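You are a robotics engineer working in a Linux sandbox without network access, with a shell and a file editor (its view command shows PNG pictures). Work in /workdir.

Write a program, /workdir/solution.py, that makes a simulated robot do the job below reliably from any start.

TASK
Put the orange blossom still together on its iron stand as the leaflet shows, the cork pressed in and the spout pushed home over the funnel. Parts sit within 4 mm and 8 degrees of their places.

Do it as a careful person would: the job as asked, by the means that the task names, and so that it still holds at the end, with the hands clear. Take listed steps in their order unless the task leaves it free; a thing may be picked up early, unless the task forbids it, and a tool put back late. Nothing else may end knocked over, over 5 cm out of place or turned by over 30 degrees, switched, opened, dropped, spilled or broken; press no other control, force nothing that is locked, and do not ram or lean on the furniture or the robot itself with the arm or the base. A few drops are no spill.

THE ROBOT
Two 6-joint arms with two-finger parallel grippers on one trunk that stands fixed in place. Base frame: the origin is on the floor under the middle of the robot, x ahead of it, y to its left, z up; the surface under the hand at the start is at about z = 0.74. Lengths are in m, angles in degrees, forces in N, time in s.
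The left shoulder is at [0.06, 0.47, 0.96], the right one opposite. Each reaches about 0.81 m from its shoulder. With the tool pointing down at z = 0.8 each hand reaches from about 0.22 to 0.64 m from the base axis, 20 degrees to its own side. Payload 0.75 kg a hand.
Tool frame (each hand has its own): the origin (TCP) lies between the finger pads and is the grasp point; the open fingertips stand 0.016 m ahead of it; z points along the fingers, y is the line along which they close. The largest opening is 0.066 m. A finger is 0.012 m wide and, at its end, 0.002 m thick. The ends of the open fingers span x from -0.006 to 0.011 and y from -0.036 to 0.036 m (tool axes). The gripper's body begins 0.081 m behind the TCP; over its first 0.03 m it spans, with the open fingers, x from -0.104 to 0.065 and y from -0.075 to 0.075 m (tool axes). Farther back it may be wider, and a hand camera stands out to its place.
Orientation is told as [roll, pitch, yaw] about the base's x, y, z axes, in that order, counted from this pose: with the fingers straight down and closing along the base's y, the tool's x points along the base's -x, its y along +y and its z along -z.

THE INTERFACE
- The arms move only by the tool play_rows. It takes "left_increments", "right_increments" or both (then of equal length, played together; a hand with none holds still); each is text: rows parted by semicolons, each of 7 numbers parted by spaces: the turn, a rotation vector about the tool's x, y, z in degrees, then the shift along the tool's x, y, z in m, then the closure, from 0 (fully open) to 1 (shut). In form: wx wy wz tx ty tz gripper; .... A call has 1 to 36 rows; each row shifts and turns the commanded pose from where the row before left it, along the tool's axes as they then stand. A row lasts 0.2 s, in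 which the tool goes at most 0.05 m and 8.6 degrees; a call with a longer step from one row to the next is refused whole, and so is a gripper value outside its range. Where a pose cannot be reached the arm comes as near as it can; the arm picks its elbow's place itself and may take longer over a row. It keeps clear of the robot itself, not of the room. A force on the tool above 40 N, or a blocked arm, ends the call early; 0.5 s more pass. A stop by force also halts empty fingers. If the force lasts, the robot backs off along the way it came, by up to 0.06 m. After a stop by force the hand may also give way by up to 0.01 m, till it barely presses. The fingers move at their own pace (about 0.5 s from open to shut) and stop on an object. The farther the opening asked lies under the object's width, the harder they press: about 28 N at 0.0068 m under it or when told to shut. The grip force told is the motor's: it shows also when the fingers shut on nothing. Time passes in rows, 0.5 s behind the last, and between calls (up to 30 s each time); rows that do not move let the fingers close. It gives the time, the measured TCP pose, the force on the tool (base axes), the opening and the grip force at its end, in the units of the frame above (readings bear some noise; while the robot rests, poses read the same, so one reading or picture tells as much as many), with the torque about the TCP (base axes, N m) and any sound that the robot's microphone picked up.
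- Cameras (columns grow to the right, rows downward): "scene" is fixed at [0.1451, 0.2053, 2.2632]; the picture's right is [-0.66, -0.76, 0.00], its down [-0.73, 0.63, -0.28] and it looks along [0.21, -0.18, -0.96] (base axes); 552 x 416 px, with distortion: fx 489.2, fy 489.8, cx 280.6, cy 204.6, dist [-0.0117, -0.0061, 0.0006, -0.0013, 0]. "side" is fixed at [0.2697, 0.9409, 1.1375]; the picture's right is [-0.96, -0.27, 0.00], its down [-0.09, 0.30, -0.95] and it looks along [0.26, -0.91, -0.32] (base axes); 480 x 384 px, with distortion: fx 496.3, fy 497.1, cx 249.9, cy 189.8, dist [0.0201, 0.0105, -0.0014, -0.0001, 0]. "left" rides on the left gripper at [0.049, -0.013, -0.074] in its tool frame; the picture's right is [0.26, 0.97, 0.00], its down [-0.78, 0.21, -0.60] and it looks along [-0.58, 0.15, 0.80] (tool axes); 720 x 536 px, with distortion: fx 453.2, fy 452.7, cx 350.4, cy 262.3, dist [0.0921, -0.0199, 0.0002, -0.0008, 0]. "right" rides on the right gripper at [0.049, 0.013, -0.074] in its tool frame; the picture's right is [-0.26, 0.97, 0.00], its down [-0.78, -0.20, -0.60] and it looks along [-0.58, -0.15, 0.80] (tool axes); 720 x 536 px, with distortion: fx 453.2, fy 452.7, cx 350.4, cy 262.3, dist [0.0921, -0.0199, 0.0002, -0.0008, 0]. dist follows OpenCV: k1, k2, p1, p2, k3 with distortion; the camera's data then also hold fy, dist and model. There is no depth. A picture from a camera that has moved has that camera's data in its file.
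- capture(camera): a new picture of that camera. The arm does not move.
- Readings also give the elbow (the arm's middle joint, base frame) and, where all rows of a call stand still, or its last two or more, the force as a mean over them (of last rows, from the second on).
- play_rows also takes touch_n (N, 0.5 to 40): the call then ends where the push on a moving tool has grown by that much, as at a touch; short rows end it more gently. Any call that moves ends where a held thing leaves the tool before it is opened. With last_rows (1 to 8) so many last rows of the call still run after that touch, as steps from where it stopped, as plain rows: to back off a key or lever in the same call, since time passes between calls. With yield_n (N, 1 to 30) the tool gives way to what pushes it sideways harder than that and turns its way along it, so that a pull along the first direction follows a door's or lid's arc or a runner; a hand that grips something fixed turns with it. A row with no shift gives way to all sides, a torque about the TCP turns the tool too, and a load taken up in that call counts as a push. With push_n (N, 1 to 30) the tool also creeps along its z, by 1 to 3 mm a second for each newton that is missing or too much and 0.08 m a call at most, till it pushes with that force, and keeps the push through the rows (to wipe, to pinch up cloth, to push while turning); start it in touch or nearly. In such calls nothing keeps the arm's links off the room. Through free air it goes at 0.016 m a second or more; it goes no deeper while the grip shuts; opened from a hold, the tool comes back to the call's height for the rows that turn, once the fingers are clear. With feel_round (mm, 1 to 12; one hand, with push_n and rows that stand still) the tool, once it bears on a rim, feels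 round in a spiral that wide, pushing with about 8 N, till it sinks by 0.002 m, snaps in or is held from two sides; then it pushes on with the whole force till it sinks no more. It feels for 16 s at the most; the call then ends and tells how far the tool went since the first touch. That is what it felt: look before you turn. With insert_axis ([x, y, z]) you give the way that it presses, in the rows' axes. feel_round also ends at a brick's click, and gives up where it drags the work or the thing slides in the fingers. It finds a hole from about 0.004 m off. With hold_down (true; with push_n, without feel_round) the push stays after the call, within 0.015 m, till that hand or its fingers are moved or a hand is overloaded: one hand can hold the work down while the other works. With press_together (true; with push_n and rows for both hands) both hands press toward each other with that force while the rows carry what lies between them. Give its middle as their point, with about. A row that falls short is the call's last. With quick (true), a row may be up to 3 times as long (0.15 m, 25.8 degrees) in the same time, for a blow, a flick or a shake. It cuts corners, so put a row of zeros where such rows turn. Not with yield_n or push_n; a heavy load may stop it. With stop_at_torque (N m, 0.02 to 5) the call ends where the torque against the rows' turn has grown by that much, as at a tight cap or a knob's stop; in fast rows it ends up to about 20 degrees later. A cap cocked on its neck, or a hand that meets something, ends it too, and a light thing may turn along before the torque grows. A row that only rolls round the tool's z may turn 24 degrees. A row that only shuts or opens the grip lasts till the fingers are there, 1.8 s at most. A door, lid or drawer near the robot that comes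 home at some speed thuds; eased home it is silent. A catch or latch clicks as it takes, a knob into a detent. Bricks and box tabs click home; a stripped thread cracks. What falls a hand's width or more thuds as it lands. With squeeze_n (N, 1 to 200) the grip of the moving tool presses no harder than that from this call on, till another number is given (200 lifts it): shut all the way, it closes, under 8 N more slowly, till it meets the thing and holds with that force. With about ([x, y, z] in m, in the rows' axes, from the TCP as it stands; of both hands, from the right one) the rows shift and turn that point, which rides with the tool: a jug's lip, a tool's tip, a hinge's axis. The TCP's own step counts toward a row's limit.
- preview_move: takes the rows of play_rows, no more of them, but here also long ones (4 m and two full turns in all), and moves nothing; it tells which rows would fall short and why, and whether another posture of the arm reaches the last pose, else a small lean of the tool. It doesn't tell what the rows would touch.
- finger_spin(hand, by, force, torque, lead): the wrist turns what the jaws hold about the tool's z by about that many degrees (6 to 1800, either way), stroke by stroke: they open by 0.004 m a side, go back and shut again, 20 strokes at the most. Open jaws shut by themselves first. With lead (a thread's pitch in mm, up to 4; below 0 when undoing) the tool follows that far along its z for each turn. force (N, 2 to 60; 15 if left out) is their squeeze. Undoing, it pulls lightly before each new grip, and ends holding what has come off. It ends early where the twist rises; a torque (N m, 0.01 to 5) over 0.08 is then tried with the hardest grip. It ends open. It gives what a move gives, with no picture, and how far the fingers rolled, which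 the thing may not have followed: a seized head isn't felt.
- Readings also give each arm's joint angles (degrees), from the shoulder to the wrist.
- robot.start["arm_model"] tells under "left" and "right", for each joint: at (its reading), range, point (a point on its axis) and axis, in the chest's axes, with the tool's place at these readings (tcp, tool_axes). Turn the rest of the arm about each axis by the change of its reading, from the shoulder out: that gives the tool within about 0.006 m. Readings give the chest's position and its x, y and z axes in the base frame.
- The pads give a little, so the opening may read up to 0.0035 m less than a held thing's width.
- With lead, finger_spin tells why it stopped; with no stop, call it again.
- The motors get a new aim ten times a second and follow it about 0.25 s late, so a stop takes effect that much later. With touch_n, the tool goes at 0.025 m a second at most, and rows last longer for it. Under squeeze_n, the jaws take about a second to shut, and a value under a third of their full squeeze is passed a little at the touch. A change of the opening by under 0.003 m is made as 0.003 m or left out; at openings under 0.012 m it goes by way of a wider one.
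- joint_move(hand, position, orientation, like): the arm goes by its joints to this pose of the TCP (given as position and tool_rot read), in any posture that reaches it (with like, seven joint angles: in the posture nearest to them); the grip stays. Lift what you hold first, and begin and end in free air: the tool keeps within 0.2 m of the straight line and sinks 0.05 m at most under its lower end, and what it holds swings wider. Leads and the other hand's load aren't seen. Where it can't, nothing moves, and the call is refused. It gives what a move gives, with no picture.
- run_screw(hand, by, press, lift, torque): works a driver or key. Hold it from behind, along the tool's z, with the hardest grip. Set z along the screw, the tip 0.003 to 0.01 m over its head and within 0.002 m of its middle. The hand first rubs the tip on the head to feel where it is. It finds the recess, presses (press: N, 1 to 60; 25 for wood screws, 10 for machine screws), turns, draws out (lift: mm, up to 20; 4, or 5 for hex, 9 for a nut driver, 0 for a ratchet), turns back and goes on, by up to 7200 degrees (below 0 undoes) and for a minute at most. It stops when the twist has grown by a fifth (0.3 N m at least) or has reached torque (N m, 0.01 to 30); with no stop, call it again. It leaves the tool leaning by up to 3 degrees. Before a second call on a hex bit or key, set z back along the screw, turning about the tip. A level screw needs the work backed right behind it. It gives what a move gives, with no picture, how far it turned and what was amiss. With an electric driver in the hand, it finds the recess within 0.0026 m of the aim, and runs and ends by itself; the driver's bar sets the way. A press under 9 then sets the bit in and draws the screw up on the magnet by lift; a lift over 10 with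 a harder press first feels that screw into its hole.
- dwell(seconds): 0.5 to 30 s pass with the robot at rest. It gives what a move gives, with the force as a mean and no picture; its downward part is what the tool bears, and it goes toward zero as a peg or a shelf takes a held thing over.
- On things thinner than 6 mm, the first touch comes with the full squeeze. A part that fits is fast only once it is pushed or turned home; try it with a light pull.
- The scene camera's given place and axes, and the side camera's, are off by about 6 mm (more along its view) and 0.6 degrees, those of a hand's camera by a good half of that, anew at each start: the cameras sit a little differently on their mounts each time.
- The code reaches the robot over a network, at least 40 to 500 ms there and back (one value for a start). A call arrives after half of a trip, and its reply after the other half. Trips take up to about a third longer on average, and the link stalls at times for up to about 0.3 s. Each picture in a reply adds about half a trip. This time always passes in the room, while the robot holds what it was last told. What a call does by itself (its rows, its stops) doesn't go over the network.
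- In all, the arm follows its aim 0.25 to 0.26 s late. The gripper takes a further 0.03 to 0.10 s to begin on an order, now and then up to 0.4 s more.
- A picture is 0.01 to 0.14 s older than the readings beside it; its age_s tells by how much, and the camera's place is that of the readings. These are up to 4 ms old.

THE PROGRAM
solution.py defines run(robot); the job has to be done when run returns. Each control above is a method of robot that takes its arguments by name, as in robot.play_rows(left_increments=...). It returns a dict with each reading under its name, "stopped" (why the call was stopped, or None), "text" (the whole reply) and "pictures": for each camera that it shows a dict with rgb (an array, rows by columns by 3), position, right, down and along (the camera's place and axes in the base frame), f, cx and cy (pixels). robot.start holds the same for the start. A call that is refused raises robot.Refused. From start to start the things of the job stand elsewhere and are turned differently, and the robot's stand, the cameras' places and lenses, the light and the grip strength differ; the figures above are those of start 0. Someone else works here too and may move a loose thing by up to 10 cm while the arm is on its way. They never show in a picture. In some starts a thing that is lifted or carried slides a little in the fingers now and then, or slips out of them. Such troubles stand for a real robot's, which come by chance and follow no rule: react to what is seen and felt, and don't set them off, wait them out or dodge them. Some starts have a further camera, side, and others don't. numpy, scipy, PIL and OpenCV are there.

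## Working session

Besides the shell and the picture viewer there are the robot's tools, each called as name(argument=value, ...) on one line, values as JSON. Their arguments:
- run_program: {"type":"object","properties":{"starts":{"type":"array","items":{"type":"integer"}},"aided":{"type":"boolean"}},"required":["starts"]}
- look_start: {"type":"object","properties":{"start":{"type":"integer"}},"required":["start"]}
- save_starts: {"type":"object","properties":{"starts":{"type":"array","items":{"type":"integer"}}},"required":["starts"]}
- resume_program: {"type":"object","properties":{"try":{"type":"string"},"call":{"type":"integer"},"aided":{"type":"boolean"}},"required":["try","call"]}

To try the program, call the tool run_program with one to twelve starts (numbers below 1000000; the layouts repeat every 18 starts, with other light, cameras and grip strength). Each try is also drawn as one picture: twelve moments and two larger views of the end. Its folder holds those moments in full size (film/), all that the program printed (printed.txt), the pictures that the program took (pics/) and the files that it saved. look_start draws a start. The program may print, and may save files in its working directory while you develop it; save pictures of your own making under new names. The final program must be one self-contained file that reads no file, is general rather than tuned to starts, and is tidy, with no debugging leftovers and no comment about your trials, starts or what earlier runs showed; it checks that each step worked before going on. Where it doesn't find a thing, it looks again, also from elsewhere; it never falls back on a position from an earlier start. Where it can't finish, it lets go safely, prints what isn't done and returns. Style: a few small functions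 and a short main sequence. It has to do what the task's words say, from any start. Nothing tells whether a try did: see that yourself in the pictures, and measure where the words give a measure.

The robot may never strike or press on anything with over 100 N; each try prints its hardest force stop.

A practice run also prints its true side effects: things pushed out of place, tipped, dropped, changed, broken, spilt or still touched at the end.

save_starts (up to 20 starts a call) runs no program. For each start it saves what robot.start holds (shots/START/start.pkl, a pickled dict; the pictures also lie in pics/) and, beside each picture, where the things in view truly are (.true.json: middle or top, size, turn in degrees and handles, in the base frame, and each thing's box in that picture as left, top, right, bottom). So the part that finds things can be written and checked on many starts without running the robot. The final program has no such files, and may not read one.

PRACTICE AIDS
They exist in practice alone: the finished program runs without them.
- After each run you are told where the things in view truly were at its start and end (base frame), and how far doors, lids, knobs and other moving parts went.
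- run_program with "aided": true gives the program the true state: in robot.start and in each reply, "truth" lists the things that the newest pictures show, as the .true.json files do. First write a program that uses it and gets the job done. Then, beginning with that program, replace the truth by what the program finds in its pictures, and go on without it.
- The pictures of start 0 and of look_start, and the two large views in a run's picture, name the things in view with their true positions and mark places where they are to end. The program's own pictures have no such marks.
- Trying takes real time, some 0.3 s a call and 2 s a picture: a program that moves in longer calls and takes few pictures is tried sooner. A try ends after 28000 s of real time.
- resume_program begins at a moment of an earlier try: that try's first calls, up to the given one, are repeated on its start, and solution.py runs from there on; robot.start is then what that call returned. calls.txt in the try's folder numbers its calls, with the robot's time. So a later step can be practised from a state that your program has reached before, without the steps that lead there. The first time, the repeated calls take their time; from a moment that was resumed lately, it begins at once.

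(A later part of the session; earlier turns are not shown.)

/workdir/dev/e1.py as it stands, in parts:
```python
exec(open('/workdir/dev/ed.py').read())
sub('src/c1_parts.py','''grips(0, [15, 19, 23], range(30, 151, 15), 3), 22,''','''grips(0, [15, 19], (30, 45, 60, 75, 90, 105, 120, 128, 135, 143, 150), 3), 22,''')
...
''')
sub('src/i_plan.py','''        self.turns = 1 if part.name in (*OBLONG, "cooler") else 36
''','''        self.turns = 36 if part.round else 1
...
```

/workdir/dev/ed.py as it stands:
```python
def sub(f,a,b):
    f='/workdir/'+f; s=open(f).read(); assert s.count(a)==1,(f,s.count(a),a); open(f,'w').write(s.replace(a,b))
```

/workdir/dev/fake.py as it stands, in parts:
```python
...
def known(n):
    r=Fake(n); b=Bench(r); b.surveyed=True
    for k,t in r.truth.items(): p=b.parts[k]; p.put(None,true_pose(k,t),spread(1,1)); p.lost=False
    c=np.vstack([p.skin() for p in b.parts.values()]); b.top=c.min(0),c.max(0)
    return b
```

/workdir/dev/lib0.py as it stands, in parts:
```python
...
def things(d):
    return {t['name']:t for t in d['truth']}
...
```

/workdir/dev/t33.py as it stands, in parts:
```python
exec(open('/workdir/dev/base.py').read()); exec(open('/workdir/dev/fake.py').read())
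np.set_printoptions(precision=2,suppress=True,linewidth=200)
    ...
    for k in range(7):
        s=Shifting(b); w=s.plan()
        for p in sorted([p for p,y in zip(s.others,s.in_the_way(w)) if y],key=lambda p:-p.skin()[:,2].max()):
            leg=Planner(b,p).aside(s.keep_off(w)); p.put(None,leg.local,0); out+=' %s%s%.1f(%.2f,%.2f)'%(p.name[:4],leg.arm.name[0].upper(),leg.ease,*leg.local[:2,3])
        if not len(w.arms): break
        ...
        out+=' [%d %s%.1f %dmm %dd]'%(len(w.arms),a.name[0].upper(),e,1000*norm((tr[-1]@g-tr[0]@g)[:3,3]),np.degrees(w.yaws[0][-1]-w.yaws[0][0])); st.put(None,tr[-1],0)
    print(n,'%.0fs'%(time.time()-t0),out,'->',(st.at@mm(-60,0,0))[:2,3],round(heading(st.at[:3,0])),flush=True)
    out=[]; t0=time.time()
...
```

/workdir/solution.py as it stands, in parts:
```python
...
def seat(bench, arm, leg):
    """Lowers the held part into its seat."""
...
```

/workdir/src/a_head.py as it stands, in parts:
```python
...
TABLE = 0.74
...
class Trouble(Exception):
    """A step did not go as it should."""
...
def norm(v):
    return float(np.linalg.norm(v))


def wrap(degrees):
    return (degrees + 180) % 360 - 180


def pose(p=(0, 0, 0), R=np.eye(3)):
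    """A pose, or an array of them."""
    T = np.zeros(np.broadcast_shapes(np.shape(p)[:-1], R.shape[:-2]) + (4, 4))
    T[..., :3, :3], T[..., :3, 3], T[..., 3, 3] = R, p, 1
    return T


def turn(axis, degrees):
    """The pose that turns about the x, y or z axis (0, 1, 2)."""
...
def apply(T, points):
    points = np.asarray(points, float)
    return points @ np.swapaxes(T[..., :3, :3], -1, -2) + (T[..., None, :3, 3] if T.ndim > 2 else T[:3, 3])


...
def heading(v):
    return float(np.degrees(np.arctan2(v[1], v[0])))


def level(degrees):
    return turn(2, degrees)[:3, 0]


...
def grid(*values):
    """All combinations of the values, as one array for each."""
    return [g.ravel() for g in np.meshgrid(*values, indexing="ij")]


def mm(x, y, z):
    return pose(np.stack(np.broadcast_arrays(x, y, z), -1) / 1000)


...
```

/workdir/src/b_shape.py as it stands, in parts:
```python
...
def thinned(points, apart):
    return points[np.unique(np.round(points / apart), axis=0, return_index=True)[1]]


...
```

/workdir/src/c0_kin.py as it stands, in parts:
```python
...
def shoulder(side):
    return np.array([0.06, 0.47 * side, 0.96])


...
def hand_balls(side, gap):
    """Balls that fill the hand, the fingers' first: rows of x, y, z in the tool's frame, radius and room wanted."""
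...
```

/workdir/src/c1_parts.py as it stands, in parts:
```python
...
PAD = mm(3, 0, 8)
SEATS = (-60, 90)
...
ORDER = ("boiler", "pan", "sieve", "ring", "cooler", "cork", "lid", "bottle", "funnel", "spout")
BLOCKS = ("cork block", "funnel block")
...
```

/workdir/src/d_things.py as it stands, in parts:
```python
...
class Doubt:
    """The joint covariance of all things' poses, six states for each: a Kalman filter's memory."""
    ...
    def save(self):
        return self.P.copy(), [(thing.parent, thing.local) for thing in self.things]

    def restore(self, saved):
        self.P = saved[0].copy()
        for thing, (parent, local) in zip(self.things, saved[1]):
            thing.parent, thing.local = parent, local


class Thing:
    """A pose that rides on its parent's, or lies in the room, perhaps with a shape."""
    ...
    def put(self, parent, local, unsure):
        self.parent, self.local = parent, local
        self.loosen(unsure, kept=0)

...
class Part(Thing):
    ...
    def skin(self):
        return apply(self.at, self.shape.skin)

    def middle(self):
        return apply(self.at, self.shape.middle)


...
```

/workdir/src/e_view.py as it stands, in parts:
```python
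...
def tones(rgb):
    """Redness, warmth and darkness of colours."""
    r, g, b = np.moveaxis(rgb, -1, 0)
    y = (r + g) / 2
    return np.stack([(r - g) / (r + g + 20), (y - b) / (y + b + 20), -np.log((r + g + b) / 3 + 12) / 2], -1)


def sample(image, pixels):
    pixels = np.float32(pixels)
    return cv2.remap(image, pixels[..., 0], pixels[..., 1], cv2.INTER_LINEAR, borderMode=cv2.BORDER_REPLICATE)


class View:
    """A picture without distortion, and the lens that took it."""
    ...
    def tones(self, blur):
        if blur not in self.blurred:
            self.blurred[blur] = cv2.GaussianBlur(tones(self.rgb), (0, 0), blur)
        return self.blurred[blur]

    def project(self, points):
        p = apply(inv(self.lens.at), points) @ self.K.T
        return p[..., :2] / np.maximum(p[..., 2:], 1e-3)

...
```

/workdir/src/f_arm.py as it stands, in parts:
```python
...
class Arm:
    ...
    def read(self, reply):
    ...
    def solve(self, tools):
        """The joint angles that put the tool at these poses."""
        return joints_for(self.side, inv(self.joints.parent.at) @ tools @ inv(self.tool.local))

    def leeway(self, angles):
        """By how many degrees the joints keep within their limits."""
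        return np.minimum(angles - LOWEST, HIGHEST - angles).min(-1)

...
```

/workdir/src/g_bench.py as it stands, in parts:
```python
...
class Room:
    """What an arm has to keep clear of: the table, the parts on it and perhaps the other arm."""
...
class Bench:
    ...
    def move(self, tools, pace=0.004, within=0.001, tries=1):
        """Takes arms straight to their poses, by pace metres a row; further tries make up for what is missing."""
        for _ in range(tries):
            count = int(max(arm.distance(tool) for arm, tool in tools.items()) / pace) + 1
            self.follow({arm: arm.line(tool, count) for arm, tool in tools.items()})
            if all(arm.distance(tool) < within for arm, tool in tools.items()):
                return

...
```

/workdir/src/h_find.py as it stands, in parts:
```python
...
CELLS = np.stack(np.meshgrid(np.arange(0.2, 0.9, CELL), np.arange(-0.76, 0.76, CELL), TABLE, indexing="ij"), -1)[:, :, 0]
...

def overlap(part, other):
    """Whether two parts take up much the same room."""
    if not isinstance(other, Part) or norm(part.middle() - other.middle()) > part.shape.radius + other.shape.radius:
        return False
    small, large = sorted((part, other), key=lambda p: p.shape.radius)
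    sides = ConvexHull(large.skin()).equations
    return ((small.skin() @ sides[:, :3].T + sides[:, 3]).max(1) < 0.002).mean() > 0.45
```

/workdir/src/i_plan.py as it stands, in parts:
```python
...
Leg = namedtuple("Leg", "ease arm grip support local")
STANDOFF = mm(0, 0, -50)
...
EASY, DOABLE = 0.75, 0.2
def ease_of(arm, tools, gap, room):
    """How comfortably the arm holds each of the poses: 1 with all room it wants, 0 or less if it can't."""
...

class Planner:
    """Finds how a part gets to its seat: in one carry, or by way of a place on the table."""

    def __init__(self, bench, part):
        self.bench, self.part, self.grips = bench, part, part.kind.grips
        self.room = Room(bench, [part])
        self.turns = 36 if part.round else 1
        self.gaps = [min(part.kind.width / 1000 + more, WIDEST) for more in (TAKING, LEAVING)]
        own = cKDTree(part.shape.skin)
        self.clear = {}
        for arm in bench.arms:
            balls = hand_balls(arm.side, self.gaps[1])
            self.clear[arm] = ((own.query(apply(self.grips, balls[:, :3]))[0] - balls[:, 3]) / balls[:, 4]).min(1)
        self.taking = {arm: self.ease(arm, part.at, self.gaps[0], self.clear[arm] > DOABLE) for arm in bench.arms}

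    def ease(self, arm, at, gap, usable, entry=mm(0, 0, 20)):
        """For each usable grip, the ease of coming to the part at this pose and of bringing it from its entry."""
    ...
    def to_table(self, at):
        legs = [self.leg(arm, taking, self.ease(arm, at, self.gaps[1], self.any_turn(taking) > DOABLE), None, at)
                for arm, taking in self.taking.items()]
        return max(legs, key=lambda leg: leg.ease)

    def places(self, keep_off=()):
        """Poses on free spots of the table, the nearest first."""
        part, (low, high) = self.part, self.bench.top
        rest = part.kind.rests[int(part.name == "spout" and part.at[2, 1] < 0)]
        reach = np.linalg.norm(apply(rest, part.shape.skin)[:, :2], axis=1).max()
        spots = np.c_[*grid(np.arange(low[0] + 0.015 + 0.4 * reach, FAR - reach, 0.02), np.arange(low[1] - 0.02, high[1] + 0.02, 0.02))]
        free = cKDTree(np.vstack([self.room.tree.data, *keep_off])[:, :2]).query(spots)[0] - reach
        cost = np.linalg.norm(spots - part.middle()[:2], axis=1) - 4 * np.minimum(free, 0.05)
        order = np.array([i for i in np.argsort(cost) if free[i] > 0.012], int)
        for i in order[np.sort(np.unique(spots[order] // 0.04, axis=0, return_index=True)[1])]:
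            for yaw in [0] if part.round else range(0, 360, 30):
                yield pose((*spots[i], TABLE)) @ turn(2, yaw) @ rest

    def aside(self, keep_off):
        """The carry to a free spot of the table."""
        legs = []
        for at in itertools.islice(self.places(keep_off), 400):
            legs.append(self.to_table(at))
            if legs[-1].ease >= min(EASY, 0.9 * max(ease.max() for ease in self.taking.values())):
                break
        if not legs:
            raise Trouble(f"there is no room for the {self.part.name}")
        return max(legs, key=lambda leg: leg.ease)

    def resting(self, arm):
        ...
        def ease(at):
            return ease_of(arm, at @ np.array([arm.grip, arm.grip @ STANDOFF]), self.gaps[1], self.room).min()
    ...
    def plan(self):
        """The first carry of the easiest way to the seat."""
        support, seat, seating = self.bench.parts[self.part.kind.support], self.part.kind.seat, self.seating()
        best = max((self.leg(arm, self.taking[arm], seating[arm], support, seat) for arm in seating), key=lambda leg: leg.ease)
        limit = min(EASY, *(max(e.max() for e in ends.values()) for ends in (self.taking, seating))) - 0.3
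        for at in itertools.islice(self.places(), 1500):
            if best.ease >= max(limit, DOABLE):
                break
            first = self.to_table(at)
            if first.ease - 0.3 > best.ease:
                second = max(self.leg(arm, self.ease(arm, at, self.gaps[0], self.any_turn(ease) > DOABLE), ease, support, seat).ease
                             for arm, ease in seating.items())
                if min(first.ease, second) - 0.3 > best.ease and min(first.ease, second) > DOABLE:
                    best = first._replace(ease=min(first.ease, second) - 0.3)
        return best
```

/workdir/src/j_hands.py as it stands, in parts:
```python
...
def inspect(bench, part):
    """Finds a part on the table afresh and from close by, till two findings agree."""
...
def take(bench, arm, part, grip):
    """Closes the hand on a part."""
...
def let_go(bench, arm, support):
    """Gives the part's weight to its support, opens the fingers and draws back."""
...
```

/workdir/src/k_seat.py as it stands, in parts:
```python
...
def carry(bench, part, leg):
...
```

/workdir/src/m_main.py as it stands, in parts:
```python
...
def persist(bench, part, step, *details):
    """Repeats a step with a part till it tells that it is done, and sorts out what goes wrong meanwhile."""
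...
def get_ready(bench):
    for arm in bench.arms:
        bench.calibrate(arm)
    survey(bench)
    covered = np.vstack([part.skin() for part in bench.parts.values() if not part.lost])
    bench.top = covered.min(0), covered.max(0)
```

View /workdir/v/m.png

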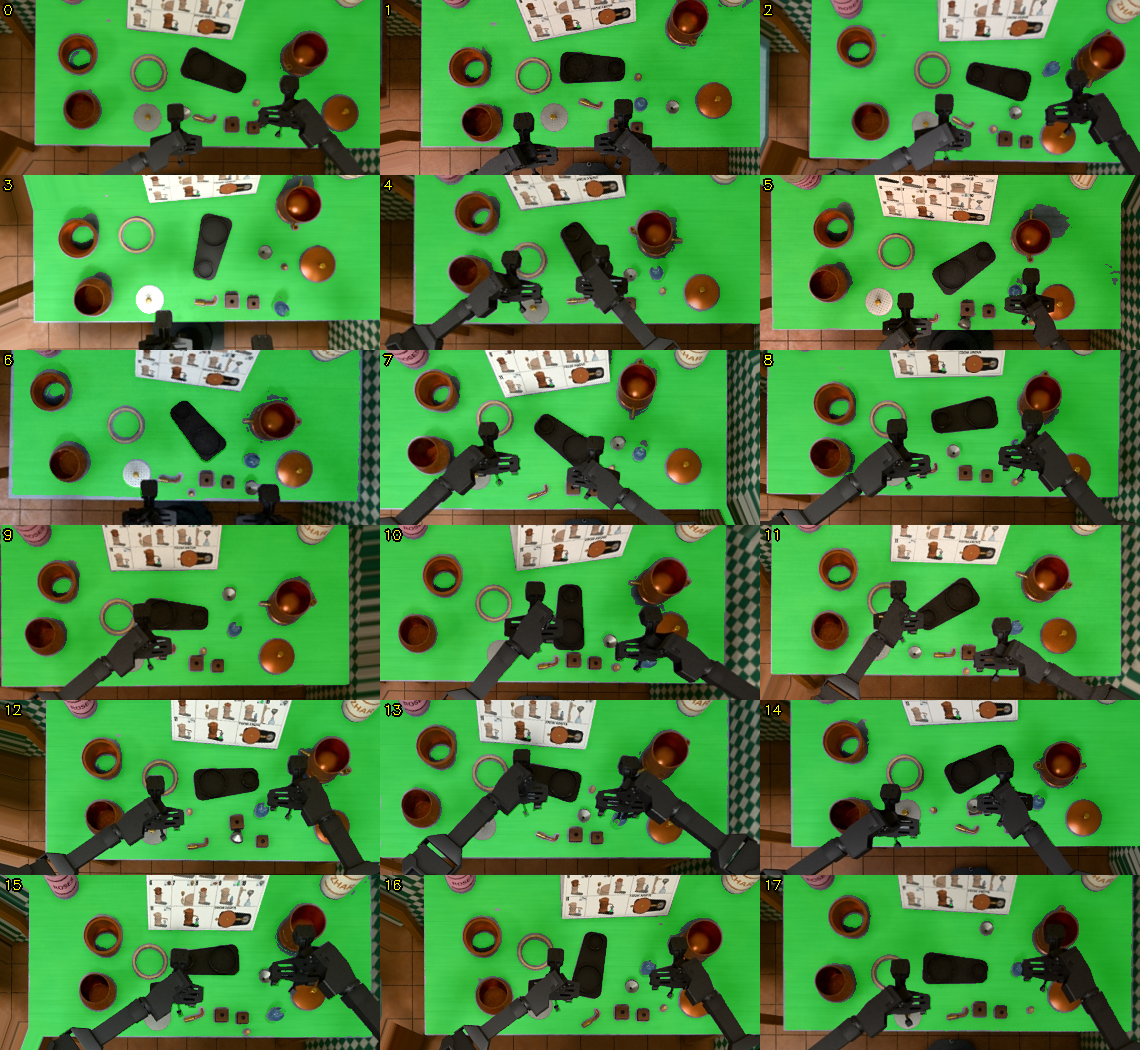

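```bash
cd /workdir && python3 - <<'E'
exec(open('/workdir/dev/ed.py').read())
sub('src/h_find.py','''def overlap(part, other):''','''def free_top(picture, covered):
    """The least and greatest x and y of the table top before the leaflet, on which the covered points lie."""
    view = View(picture, Thing(Doubt(), local=pose(picture["position"], np.c_[picture["right"], picture["down"], picture["along"]])))
    tone, low, high = sample(view.tones(1), view.project(CELLS)), covered.min(0), covered.max(0)
    amid = ((CELLS > low) & (CELLS < high))[..., :2].all(-1)
    table = np.median(tone[amid & (tone[..., 1] < np.median(tone[amid][:, 1]))], 0)
    bare = np.linalg.norm((tone - table) * (1, 1, 0.1), axis=-1) < 0.05
    paper = np.uint8(~bare & (tone[..., 2] < table[2] + 0.03) & (CELLS[..., 0] > 0.6) & (abs(CELLS[..., 1]) < 0.4))
    _, labels, stats, _ = cv2.connectedComponentsWithStats(cv2.morphologyEx(paper, cv2.MORPH_CLOSE, np.ones((3, 3))))
    far = CELLS[labels == 1 + stats[1:, 4].argmax()][:, 0].min() if stats[1:, 4].max(initial=0) > 300 else 0.68
    x, y = CELLS[:, 0, 0][bare.mean(1) > 0.25], CELLS[0, :, 1][bare.mean(0) > 0.25]
    edges = np.clip([(x.min() + 0.025, y.min() + 0.025), (far, y.max() - 0.025)], low[:2] - 0.15, high[:2] + 0.15)
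    return np.minimum(edges[0], low[:2]), np.array([far - 0.02, max(edges[1, 1], high[1])])


def overlap(part, other):''')
sub('src/m_main.py','''    bench.top = covered.min(0), covered.max(0)
''','''    bench.top = free_top(bench.robot.start["pictures"]["scene"], covered)
''')
sub('dev/fake.py','''b.top=c.min(0),c.max(0)''','''b.top=free_top(r.start['pictures']['scene'],c)''')
a=open('/workdir/src/i_plan.py').read(); i=a.index('    def places('); j=a.index('    def aside(')
open('/workdir/src/i_plan.py','w').write(a[:i]+'''    def places(self, keep_off=()):
        """Poses on free spots of the table: near, roomy ones on the side of the part's seat first."""
        part, (low, high) = self.part, self.bench.top
        rest = part.kind.rests[int(part.name == "spout" and part.at[2, 1] < 0)]
        outline = apply(rest, part.shape.skin) * (1, 1, 0)
        outline = outline[ConvexHull(outline[:, :2]).vertices]
        footprint = thinned(np.vstack([outline * share for share in (1, 0.7, 0.35)]), 0.012)
        x, y, yaw = grid(np.arange(low[0], high[0], 0.015), np.arange(low[1], high[1], 0.015), [0] if part.round else range(0, 360, 30))
        turned = pose(np.c_[x, y, 0 * x + TABLE]) @ turn(2, yaw)
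        points = apply(turned, footprint)[..., :2]
        taken = cKDTree(thinned(np.vstack([self.room.tree.data, *keep_off])[:, :2], 0.004))
        free = taken.query(points, distance_upper_bound=0.05)[0].min(1)
        usable = np.flatnonzero((free > 0.012) & ((points > low - 0.01) & (points < high)).all((1, 2)))
        away = np.linalg.norm(turned[:, :2, 3] - shoulder(-1 if part.name in ("cooler", "cork", "lid") else 1)[:2], axis=1)
        cost = np.hypot(x - part.at[0, 3], y - part.at[1, 3]) - 4 * np.minimum(free, 0.05) + 3 * np.maximum(away - 0.58, 0)
        usable = usable[np.argsort(cost[usable])]
        return turned[usable[np.sort(np.unique(np.c_[x // 0.04, y // 0.04, yaw][usable], axis=0, return_index=True)[1])]] @ rest

'''+a[j:])
sub('src/i_plan.py','''        legs = []
        for at in itertools.islice(self.places(keep_off), 400):
            legs.append(self.to_table(at))
            if legs[-1].ease >= min(EASY, 0.9 * max(ease.max() for ease in self.taking.values())):
                break
        if not legs:
            raise Trouble(f"there is no room for the {self.part.name}")
        return max(legs, key=lambda leg: leg.ease)
''','''        best = Leg(-1, *[None] * 4)
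        for at in self.places(keep_off)[:500]:
            best = max(best, self.to_table(at), key=lambda leg: leg.ease)
            if best.ease >= min(EASY, 0.9 * max(ease.max() for ease in self.taking.values())):
                break
        return best
''')
sub('src/i_plan.py','''itertools.islice(self.places(), 1500):
            if best.ease''','''self.places()[:1500]:
            if best.ease''')
E
cat > src/l_stand.py <<'E'


# ---------------------------------------------------------------- sliding the stand to where both arms reach it

BOILER_AT, STAND_HEADING = 0.49 + 0.005j, np.radians(85)   # places on the table are complex numbers here
GYRATION = 0.075                                           # of the stand's friction on the table
# Ways of shifting the stand, as arrays over many of them: its place and heading so far, the cost, which
# parts it sweeps, and for each pull the arm, the grip, and the places and headings along it.
Ways = namedtuple("Ways", "place yaw cost swept arms grips places yaws")


def stand_poses(place, yaw):
    return pose(np.stack([place.real, place.imag, np.full(place.shape, TABLE)], -1)) @ turn(2, np.degrees(yaw))


def pulled(place, yaw, pin, stroke, steps=10):
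    """The places and headings of the stand while a pin on it is pulled straight."""
    track = [(place, yaw)]
    for _ in range(steps):
        lever = pin * np.exp(1j * yaw)
        yaw = yaw + (lever.conj() * stroke / steps).imag / (GYRATION ** 2 + abs(lever) ** 2)
        place = place + lever + stroke / steps - pin * np.exp(1j * yaw)
        track.append((place, yaw))
    return (np.stack(values, -1) for values in zip(*track))


class Shifting:
    """Searches for the fewest pulls that bring the stand into place, with the fewest parts to put aside."""

    def __init__(self, bench, fixed):
        self.bench, self.stand, self.rng = bench, bench.parts["stand"], np.random.default_rng(0)
        self.others = [part for part in bench.parts.values() if part is not self.stand and not part.lost]
        self.spots = np.array([complex(*part.middle()[:2]) for part in self.others])
        self.radii = np.array([np.percentile(np.linalg.norm((part.skin() - part.middle())[:, :2], axis=1), 98) for part in self.others])
        self.tall = np.array([part.skin()[:, 2].max() > TABLE + 0.06 for part in self.others])
        self.late = np.array([part.name in ORDER[-3:] for part in self.others])
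        self.fixed = np.array([part.name in fixed for part in self.others])
        self.bother = 0.7 + 1.5 * (self.tall & ~self.late)
        x = self.stand.skin()[:, 0]
        self.limits = min(bench.top[0][0], x.min() - 0.005), max(bench.top[1][0], x.max() + 0.005)
        self.grips, bare = self.stand.kind.grips, Room(bench, self.others)
        self.usable = np.array([np.flatnonzero(room_for_hand(arm, self.stand.at @ self.grips, bare) > 0.4) for arm in bench.arms], object)

    def gaps(self, place, yaw):
        """The room between the stand and each of the other things."""
        q = (self.spots - place[..., None]) * np.exp(-1j * yaw[..., None])
        x = np.clip(q.real, -0.1, 0.1)
        return np.hypot(q.real - x, np.maximum(abs(q.imag) - 0.0257 + 0.0816 * x, 0)) - 0.0295 - self.radii

    def near(self, points, room):
        return abs(self.spots - points[..., None]) < self.radii + room

    def misplacement(self, ways):
        off = ways.place + SEATS[0] / 1000 * np.exp(1j * ways.yaw) - BOILER_AT
        return (off.real / 0.025) ** 2 + (off.imag / 0.035) ** 2 + (wrap(np.degrees(ways.yaw - STAND_HEADING)) / 20) ** 2

    def in_the_way(self, ways):
        """The parts that are swept, or would be left too near a seat."""
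        big, small = (ways.place + x / 1000 * np.exp(1j * ways.yaw) for x in SEATS)
        crowding = (abs(self.spots - big[..., None]) < 0.15) | self.near(small, 0.06) & self.late
        return (ways.swept | crowding) & ~self.fixed

    def reaches(self, arms, tools):
        return np.where(arms, *(arm.leeway(arm.solve(tools)) for arm in self.bench.arms[::-1])) > 6

    def extend(self, ways, count=20000):
        """Adds one more pull, chosen at random, to each of many copies of the ways."""
        rng, grips = self.rng, self.grips
        i, arms = rng.integers(len(ways.cost), size=2 * count), np.repeat((0, 1), count)
        grip = np.concatenate([rng.choice(usable, count) for usable in self.usable]).astype(int)
        able = self.reaches(arms, stand_poses(ways.place[i], ways.yaw[i]) @ grips[grip])
        i, arms, grip = (np.repeat(values[able], 3) for values in (i, arms, grip))
        pin = (grips[grip] @ PAD)[:, :2, 3] @ (1, 1j)
        stroke = BOILER_AT + (pin - SEATS[0] / 1000) * np.exp(1j * STAND_HEADING) - ways.place[i] - pin * np.exp(1j * ways.yaw[i])
        stray = rng.choice((0.012, 0.03, 0.1), len(i))
        stroke = stroke * (1 - 8 * stray * rng.random(len(i))) + stray * (rng.normal(size=(len(i), 2)) @ (1, 1j))
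        places, yaws = pulled(ways.place[i], ways.yaw[i], pin, stroke)
        tools = stand_poses(places[:, ::5], yaws[:, ::5]) @ grips[grip, None]
        gaps, margin = self.gaps(places, yaws), 0.008 + 0.08 * abs(stroke)[:, None, None] * np.linspace(0.3, 1, 10)[:, None]
        swept = (gaps[:, 1:] < np.minimum(gaps[:, :1] - 0.002, margin)).any(1)
        for back, room in ((-25, 0.025), (-100, np.where(self.tall, 0.1, -1))):
            swept |= self.near((tools @ mm(0, 0, back))[..., :2, 3] @ (1, 1j), room).any(1)
        x = (places[..., None] + np.exp(1j * yaws)[..., None] * np.array([-0.1 - 0.034j, -0.1 + 0.034j, 0.1 - 0.018j, 0.1 + 0.018j])).real
        able = self.reaches(arms[:, None], tools).all(1) & ~(swept & self.fixed).any(1)
        able &= (x.min((1, 2)) - 0.03 > self.limits[0]) & (x.max((1, 2)) + 0.03 < self.limits[1])
        history = (np.concatenate([old[i], new[:, None]], 1) for old, new in zip(ways[4:], (arms, grip, places, yaws)))
        longer = Ways(places[:, -1], yaws[:, -1], ways.cost[i] + 1 + 2 * abs(stroke), ways.swept[i] | swept, *history)
        return Ways(*(values[able] for values in longer))

    def roomy(self, way):
        """Whether the hand has room for the first pull, once the parts in the way are gone."""
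        if not len(way.arms):
            return True
        room = Room(self.bench, [self.stand, *itertools.compress(self.others, self.in_the_way(way))])
        tools = stand_poses(way.places[0], way.yaws[0]) @ self.grips[way.grips[0]]
        return ease_of(self.bench.arms[way.arms[0]], np.vstack([tools, tools[[0, -1]] @ STANDOFF]), 0.025, room).min() > 0.3

    def plan(self):
        """The best way found, as a single one of Ways."""
        at, none = self.stand.at, np.zeros((1, 0), int)
        ways = Ways(np.array([complex(*at[:2, 3])]), np.radians([heading(at[:3, 0])]), np.zeros(1),
                    np.zeros((1, len(self.others)), bool), none, none, np.zeros((1, 0, 11)), np.zeros((1, 0, 11)))
        found = []
        for pulls in range(6):
            total = ways.cost + self.misplacement(ways) + self.in_the_way(ways) @ self.bother
            ranked = ((total[i], Ways(*(values[i] for values in ways))) for i in np.argsort(total)[:200])
            found += itertools.islice((way for way in ranked if self.roomy(way[1])), 1)
            if not len(total) or pulls == 5 or min(cost for cost, _ in found) < pulls + 1.2:
                return min(found, key=lambda way: way[0])[1]
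            promise = ways.cost + 0.6 * np.sqrt(self.misplacement(ways)) + 0.7 * ways.swept @ self.bother
            ways = self.extend(Ways(*(values[np.argsort(promise)[:400]] for values in ways)))

    def keep_off(self, way):
        """Points where no part should be put."""
        outline = thinned(self.stand.shape.skin, 0.015) * 1.1
        tracks = stand_poses(np.append(way.places, way.place), np.append(way.yaws, way.yaw))
        hands = stand_poses(way.places, way.yaws) @ self.grips[way.grips, None] @ mm(0, 0, -25)
        circle = np.array([level(degrees) for degrees in range(0, 360, 10)])
        return [apply(tracks, outline).reshape(-1, 3), (hands[..., None, :3, 3] + 0.02 * circle).reshape(-1, 3),
                *(apply(tracks[-1] @ mm(x, 0, 0), radius * circle) for x, radius in zip(SEATS, (0.12, 0.05)))]

    def blocking(self, way):
        """The parts to put aside, the tallest first."""
        return sorted(itertools.compress(self.others, self.in_the_way(way)), key=lambda part: -part.skin()[:, 2].max())

    def stuck(self, way):
        """The names of those among them for which there is no room."""
        before, names = self.bench.doubt.save(), []
        for part in self.blocking(way):
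            leg = Planner(self.bench, part).aside(self.keep_off(way))
            if leg.ease < DOABLE:
                names.append(part.name)
            else:
                part.local = leg.local
        self.bench.doubt.restore(before)
        return names


def plan_shift(bench):
    """The way of the stand, the parts to put aside first, and where they must not go."""
    fixed = [*BLOCKS]
    while True:
        shifting = Shifting(bench, fixed)
        way = shifting.plan()
        stuck = shifting.stuck(way)
        if not stuck:
            return way, shifting.blocking(way), shifting.keep_off(way)
        fixed += stuck


def put_aside(bench, part, keep_off):
    inspect(bench, part)
    carry(bench, part, Planner(bench, part).aside(keep_off))
    return True


def pull(bench, arm, grip, track):
    """Slides the stand along a track, held by the rim of a seat."""
    take(bench, arm, bench.parts["stand"], grip)
    for at in (*track[1:], track[-1]):
        bench.move({arm: at @ grip}, 0.006)
    let_go(bench, arm, None)


def shift_stand(bench, stand):
    """Clears the stand's way and gives it one pull; tells whether it is in place."""
    inspect(bench, stand)
    way, blocking, keep_off = plan_shift(bench)
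    for part in blocking:
        persist(bench, part, put_aside, keep_off)
    if len(way.arms):
        pull(bench, bench.arms[way.arms[0]], stand.kind.grips[way.grips[0]], stand_poses(way.places[0], way.yaws[0]))
    return not len(way.arms)
E
python3 - <<'E'
exec(open('/workdir/dev/ed.py').read())
sub('src/l_stand.py','''        self.grips, bare = self.stand.kind.grips, Room(bench, self.others)
        self.usable = np.array([np.flatnonzero(room_for_hand(arm, self.stand.at @ self.grips, bare) > 0.4) for arm in bench.arms], object)
''','''        self.grips = self.stand.kind.grips
        self.usable = [np.flatnonzero(hand_room(arm, self.stand.kind, 0.025, on_table=True) > 0.4) for arm in bench.arms]
''')
sub('src/l_stand.py','''for usable in self.usable]).astype(int)''','''for usable in self.usable])''')
sub('src/i_plan.py','''        own = cKDTree(part.shape.skin)
        self.clear = {}
        for arm in bench.arms:
            balls = hand_balls(arm.side, self.gaps[1])
            self.clear[arm] = ((own.query(apply(self.grips, balls[:, :3]))[0] - balls[:, 3]) / balls[:, 4]).min(1)
''','''        self.clear = {arm: hand_room(arm, part.kind, self.gaps[1]) for arm in bench.arms}
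''')
sub('src/i_plan.py','''class Planner:''','''def hand_room(arm, kind, gap, on_table=False):
    """For each grip, the share of the room wanted that the hand has from the part itself."""
    balls = hand_balls(arm.side, gap)
    places = apply(kind.grips, balls[:, :3])
    free = np.minimum(cKDTree(kind.shape.skin).query(places, distance_upper_bound=0.1)[0], places[..., 2] if on_table else 1)
    return ((free - balls[:, 3]) / balls[:, 4]).min(1)


class Planner:''')
sub('dev/t33.py','''        s=Shifting(b); w=s.plan()
        for p in sorted([p for p,y in zip(s.others,s.in_the_way(w)) if y],key=lambda p:-p.skin()[:,2].max()):
            leg=Planner(b,p).aside(s.keep_off(w));''','''        w,bl,ko=plan_shift(b)
        for p in bl:
            leg=Planner(b,p).aside(ko);''')
sub('dev/t33.py','''print(n,'%.0fs'%(time.time()-t0),out''','''print(n,np.ravel(b.top),'%.0fs'%(time.time()-t0),out''')
E
(OMP_NUM_THREADS=1 timeout 560 python3 dev/t33.py 0 2 4 6 8 10 12 14 16 > v/a.txt 2>&1 &) ; OMP_NUM_THREADS=1 timeout 560 python3 dev/t33.py 1 3 5 7 9 11 13 15 17 > v/b.txt 2>&1; sleep 10; cat v/a.txt v/b.txt
```

```text
0 [ 0.34 -0.73  0.72  0.59] 9s  funnL1.0(0.37,0.09) sievL1.0(0.40,0.27) spouR1.0(0.37,0.04) ringL1.0(0.61,0.27) [2 R0.6 242mm -75d] spouL1.0(0.35,0.20) [1 L0.7 264mm -79d] -> [0.5  0.02] 93
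    42s boil L0.9/20|pan L1.0/20|siev L0.8/25|ring L1.0/20|cool R0.4/40|cork R0.6/128|lid R1.0/50|bott R0.7/10 L1.0/10|funn L1.0/10|spou L1.0/90
2 [ 0.29 -0.73  0.71  0.53] 6s  bottR1.0(0.32,-0.06) sievL1.0(0.35,0.15) spouR0.8(0.36,0.07) ringL0.8(0.56,0.29) [1 R0.6 259mm 6d] spouL1.0(0.35,0.06) -> [ 0.49 -0.  ] 82
    39s boil L0.9/20|pan L1.0/20|siev L0.8/25|ring L1.0/20|cool R0.5/20 R0.8/30|cork R0.3/128|lid R1.0/40|bott L1.0/10|funn R0.7/10 L1.0/20|spou L1.0/90
4 [ 0.31 -0.73  0.74  0.58] 3s  spouL1.0(0.32,-0.00) ringL1.0(0.61,0.50) [2 R0.7 105mm -9d] [1 L0.5 175mm 52d] -> [0.49 0.03] 76
    44s boil L0.9/20|pan L0.9/30|siev L1.0/20|ring L1.0/20|cool R0.3/20 R0.6/30|cork R0.6/128|lid R1.0/50|bott R0.7/20 L1.0/10|funn R0.7/20 L1.0/10|spou L0.8/90
6 [ 0.33 -0.63  0.71  0.68] 8s  bottR1.0(0.46,-0.21) sievL1.0(0.39,0.25) spouL1.0(0.40,0.14) [5 R1.0 17mm -3d] bottR1.0(0.46,-0.21) [4 R0.8 47mm 5d] [3 L0.6 68mm -3d] [2 L0.5 56mm 19d] [1 L0.6 86mm 31d] -> [0.5  0.01] 90
    46s boil L0.9/20|pan L0.9/30|siev L0.8/25|ring L1.0/20|cool R0.8/30|cork R0.1/90|lid R1.0/40|bott R0.7/10 L1.0/10|funn R0.7/10 L1.0/10|spou L1.0/90
8 [ 0.34 -0.65  0.77  0.66] 3s  funnL1.0(0.49,0.31) spouL1.0(0.34,0.04) [2 R0.5 110mm -16d] [1 L1.0 73mm 5d] -> [0.5 0. ] 90
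    9s boil L0.9/20|pan L1.0/20|siev L0.8/25|ring L1.0/20|cool R0.5/20 R0.8/30|cork R0.5/128|lid R1.0/40|bott R0.7/20 L1.0/10|funn L1.0/10|spou L0.7/90
10 [ 0.3  -0.59  0.7   0.73] 2s  [3 R0.9 105mm 35d] [2 R0.8 47mm 5d] [1 L0.6 117mm 42d] -> [0.49 0.01] 84
    8s boil L0.9/20|pan L1.0/20|siev L0.8/25|ring L1.0/20|cool R0.8/30|cork R0.8/128|lid R1.0/40|bott R0.6/60 L1.0/10|funn L0.5/60|spou L1.0/90
12 [ 0.29 -0.73  0.68  0.54] 9s  corkL1.0(0.30,0.05) spouR1.0(0.31,-0.07) ringL1.0(0.53,0.20) [5 R0.7 170mm 52d] ringL1.0(0.51,0.47) [5 R0.6 54mm 20d] [3 R0.7 141mm 48d] [2 R0.6 82mm -5d] [1 L0.6 155mm 52d] -> [0.49 0.  ] 83
1 [ 0.33 -0.73  0.71  0.56] 7s  sievL1.0(0.48,0.50) spouR1.0(0.34,0.01) ringL1.0(0.63,0.23) [4 R0.7 179mm -62d] [2 L0.6 267mm -82d] [1 L0.6 98mm -36d] -> [0.5  0.01] 86
    38s boil L0.9/20|pan L1.0/20|siev L0.8/25|ring L1.0/20|cool R0.4/40|cork R0.1/90|lid R1.0/40|bott R0.7/20 L1.0/10|funn R0.7/30 L1.0/10|spou R0.5/30 L0.8/90
3 [ 0.34 -0.72  0.77  0.6 ] 4s  sievL1.0(0.54,0.28) spouL1.0(0.34,0.11) [2 R1.0 130mm -19d] [1 L0.3 177mm -59d] -> [0.49 0.  ] 87
    12s boil L0.9/20|pan L1.0/20|siev L0.8/25|ring L1.0/30|cool R0.4/40|cork R0.8/128|lid R1.0/40|bott R0.7/10 L1.0/20|funn R0.7/20 L1.0/30|spou L1.0/90
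5 [ 0.27 -0.64  0.68  0.68] 5s  ringL1.0(0.60,0.29) [5 R0.5 73mm 27d] [4 L0.7 73mm 13d] [2 R0.8 164mm 53d] [1 L0.5 159mm 51d] -> [ 0.5  -0.01] 91
    10s boil L0.9/20|pan L1.0/20|siev L0.6/25|ring L1.0/20|cool R0.8/30|cork R0.5/128|lid R1.0/40|bott R0.7/10 L1.0/10|funn L1.0/20|spou L1.0/90
7 [ 0.29 -0.6   0.69  0.73] 1s  [1 L0.8 87mm 31d] -> [0.49 0.  ] 84
    11s boil L0.9/20|pan L1.0/20|siev L0.8/25|ring L1.0/20|cool R0.5/30 R0.8/30|cork R0.7/128|lid R1.0/40|bott R0.7/30 L1.0/20|funn R0.7/40 L1.0/20|spou L1.0/90
9 [ 0.29 -0.61  0.69  0.72] 7s  corkR1.0(0.38,-0.18) spouL1.0(0.28,0.11) ringL1.0(0.53,0.36) [3 L0.7 214mm -72d] [2 L0.7 161mm -56d] [1 L1.0 144mm -49d] -> [0.49 0.01] 87
    38s boil L0.9/20|pan L1.0/20|siev L0.8/25|ring L1.0/20|cool R0.8/30|cork R0.1/90|lid R1.0/40|bott R0.7/20 L1.0/10|funn R0.7/30 L1.0/10|spou L1.0/90
11 [ 0.31 -0.64  0.72  0.68] 2s  spouL1.0(0.34,0.09) [2 L0.9 79mm -11d] [1 L0.7 69mm -24d] -> [0.5  0.02] 87
    47s boil L0.9/20|pan L1.0/20|siev L0.9/20|ring L1.0/20|cool R0.8/30|cork R0.4/128|lid R1.0/40|bott R0.7/10 L1.0/10|funn L1.0/10|spou L1.0/90
13 [ 0.3  -0.59  0.68  0.73] 3s  funnL1.0(0.39,0.21) corkR1.0(0.54,-0.17) [1 L0.5 69mm 4d] -> [0.49 0.  ] 80
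    6s boil L0.9/20|pan L1.0/20|siev L0.8/25|ring L1.0/20|cool R0.8/30|cork R0.7/128|lid R1.0/40|bott L0.6/70|funn L1.0/10|spou L1.0/90
15 [ 0.27 -0.68  0.66  0.59] 2s  ringL1.0(0.55,0.52) [1 R0.8 142mm -8d] -> [0.5  0.01] 85
    13s boil L0.9/20|pan L1.0/20|siev L0.8/25|ring L1.0/20|cool R0.8/30|cork R0.6/128|lid R1.0/40|bott R0.7/10 L1.0/10|funn R0.7/30 L1.0/10|spou L0.7/90
17 [ 0.27 -0.67  0.72  0.64] 7s  sievL1.0(0.33,0.32) ringL1.0(0.54,0.30) [4 L0.8 88mm -29d] [3 L0.7 182mm -63d] [2 L0.8 151mm -55d] [1 L0.9 91mm -32d] -> [0.49 0.01] 86
    13s boil L0.9/20|pan L1.0/20|siev L0.8/25|ring L1.0/20|cool R0.5/20 R0.8/30|cork R0.7/128|lid R1.0/40|bott R0.7/20 L1.0/10|funn R0.5/40 L1.0/10|spou L1.0/90
```

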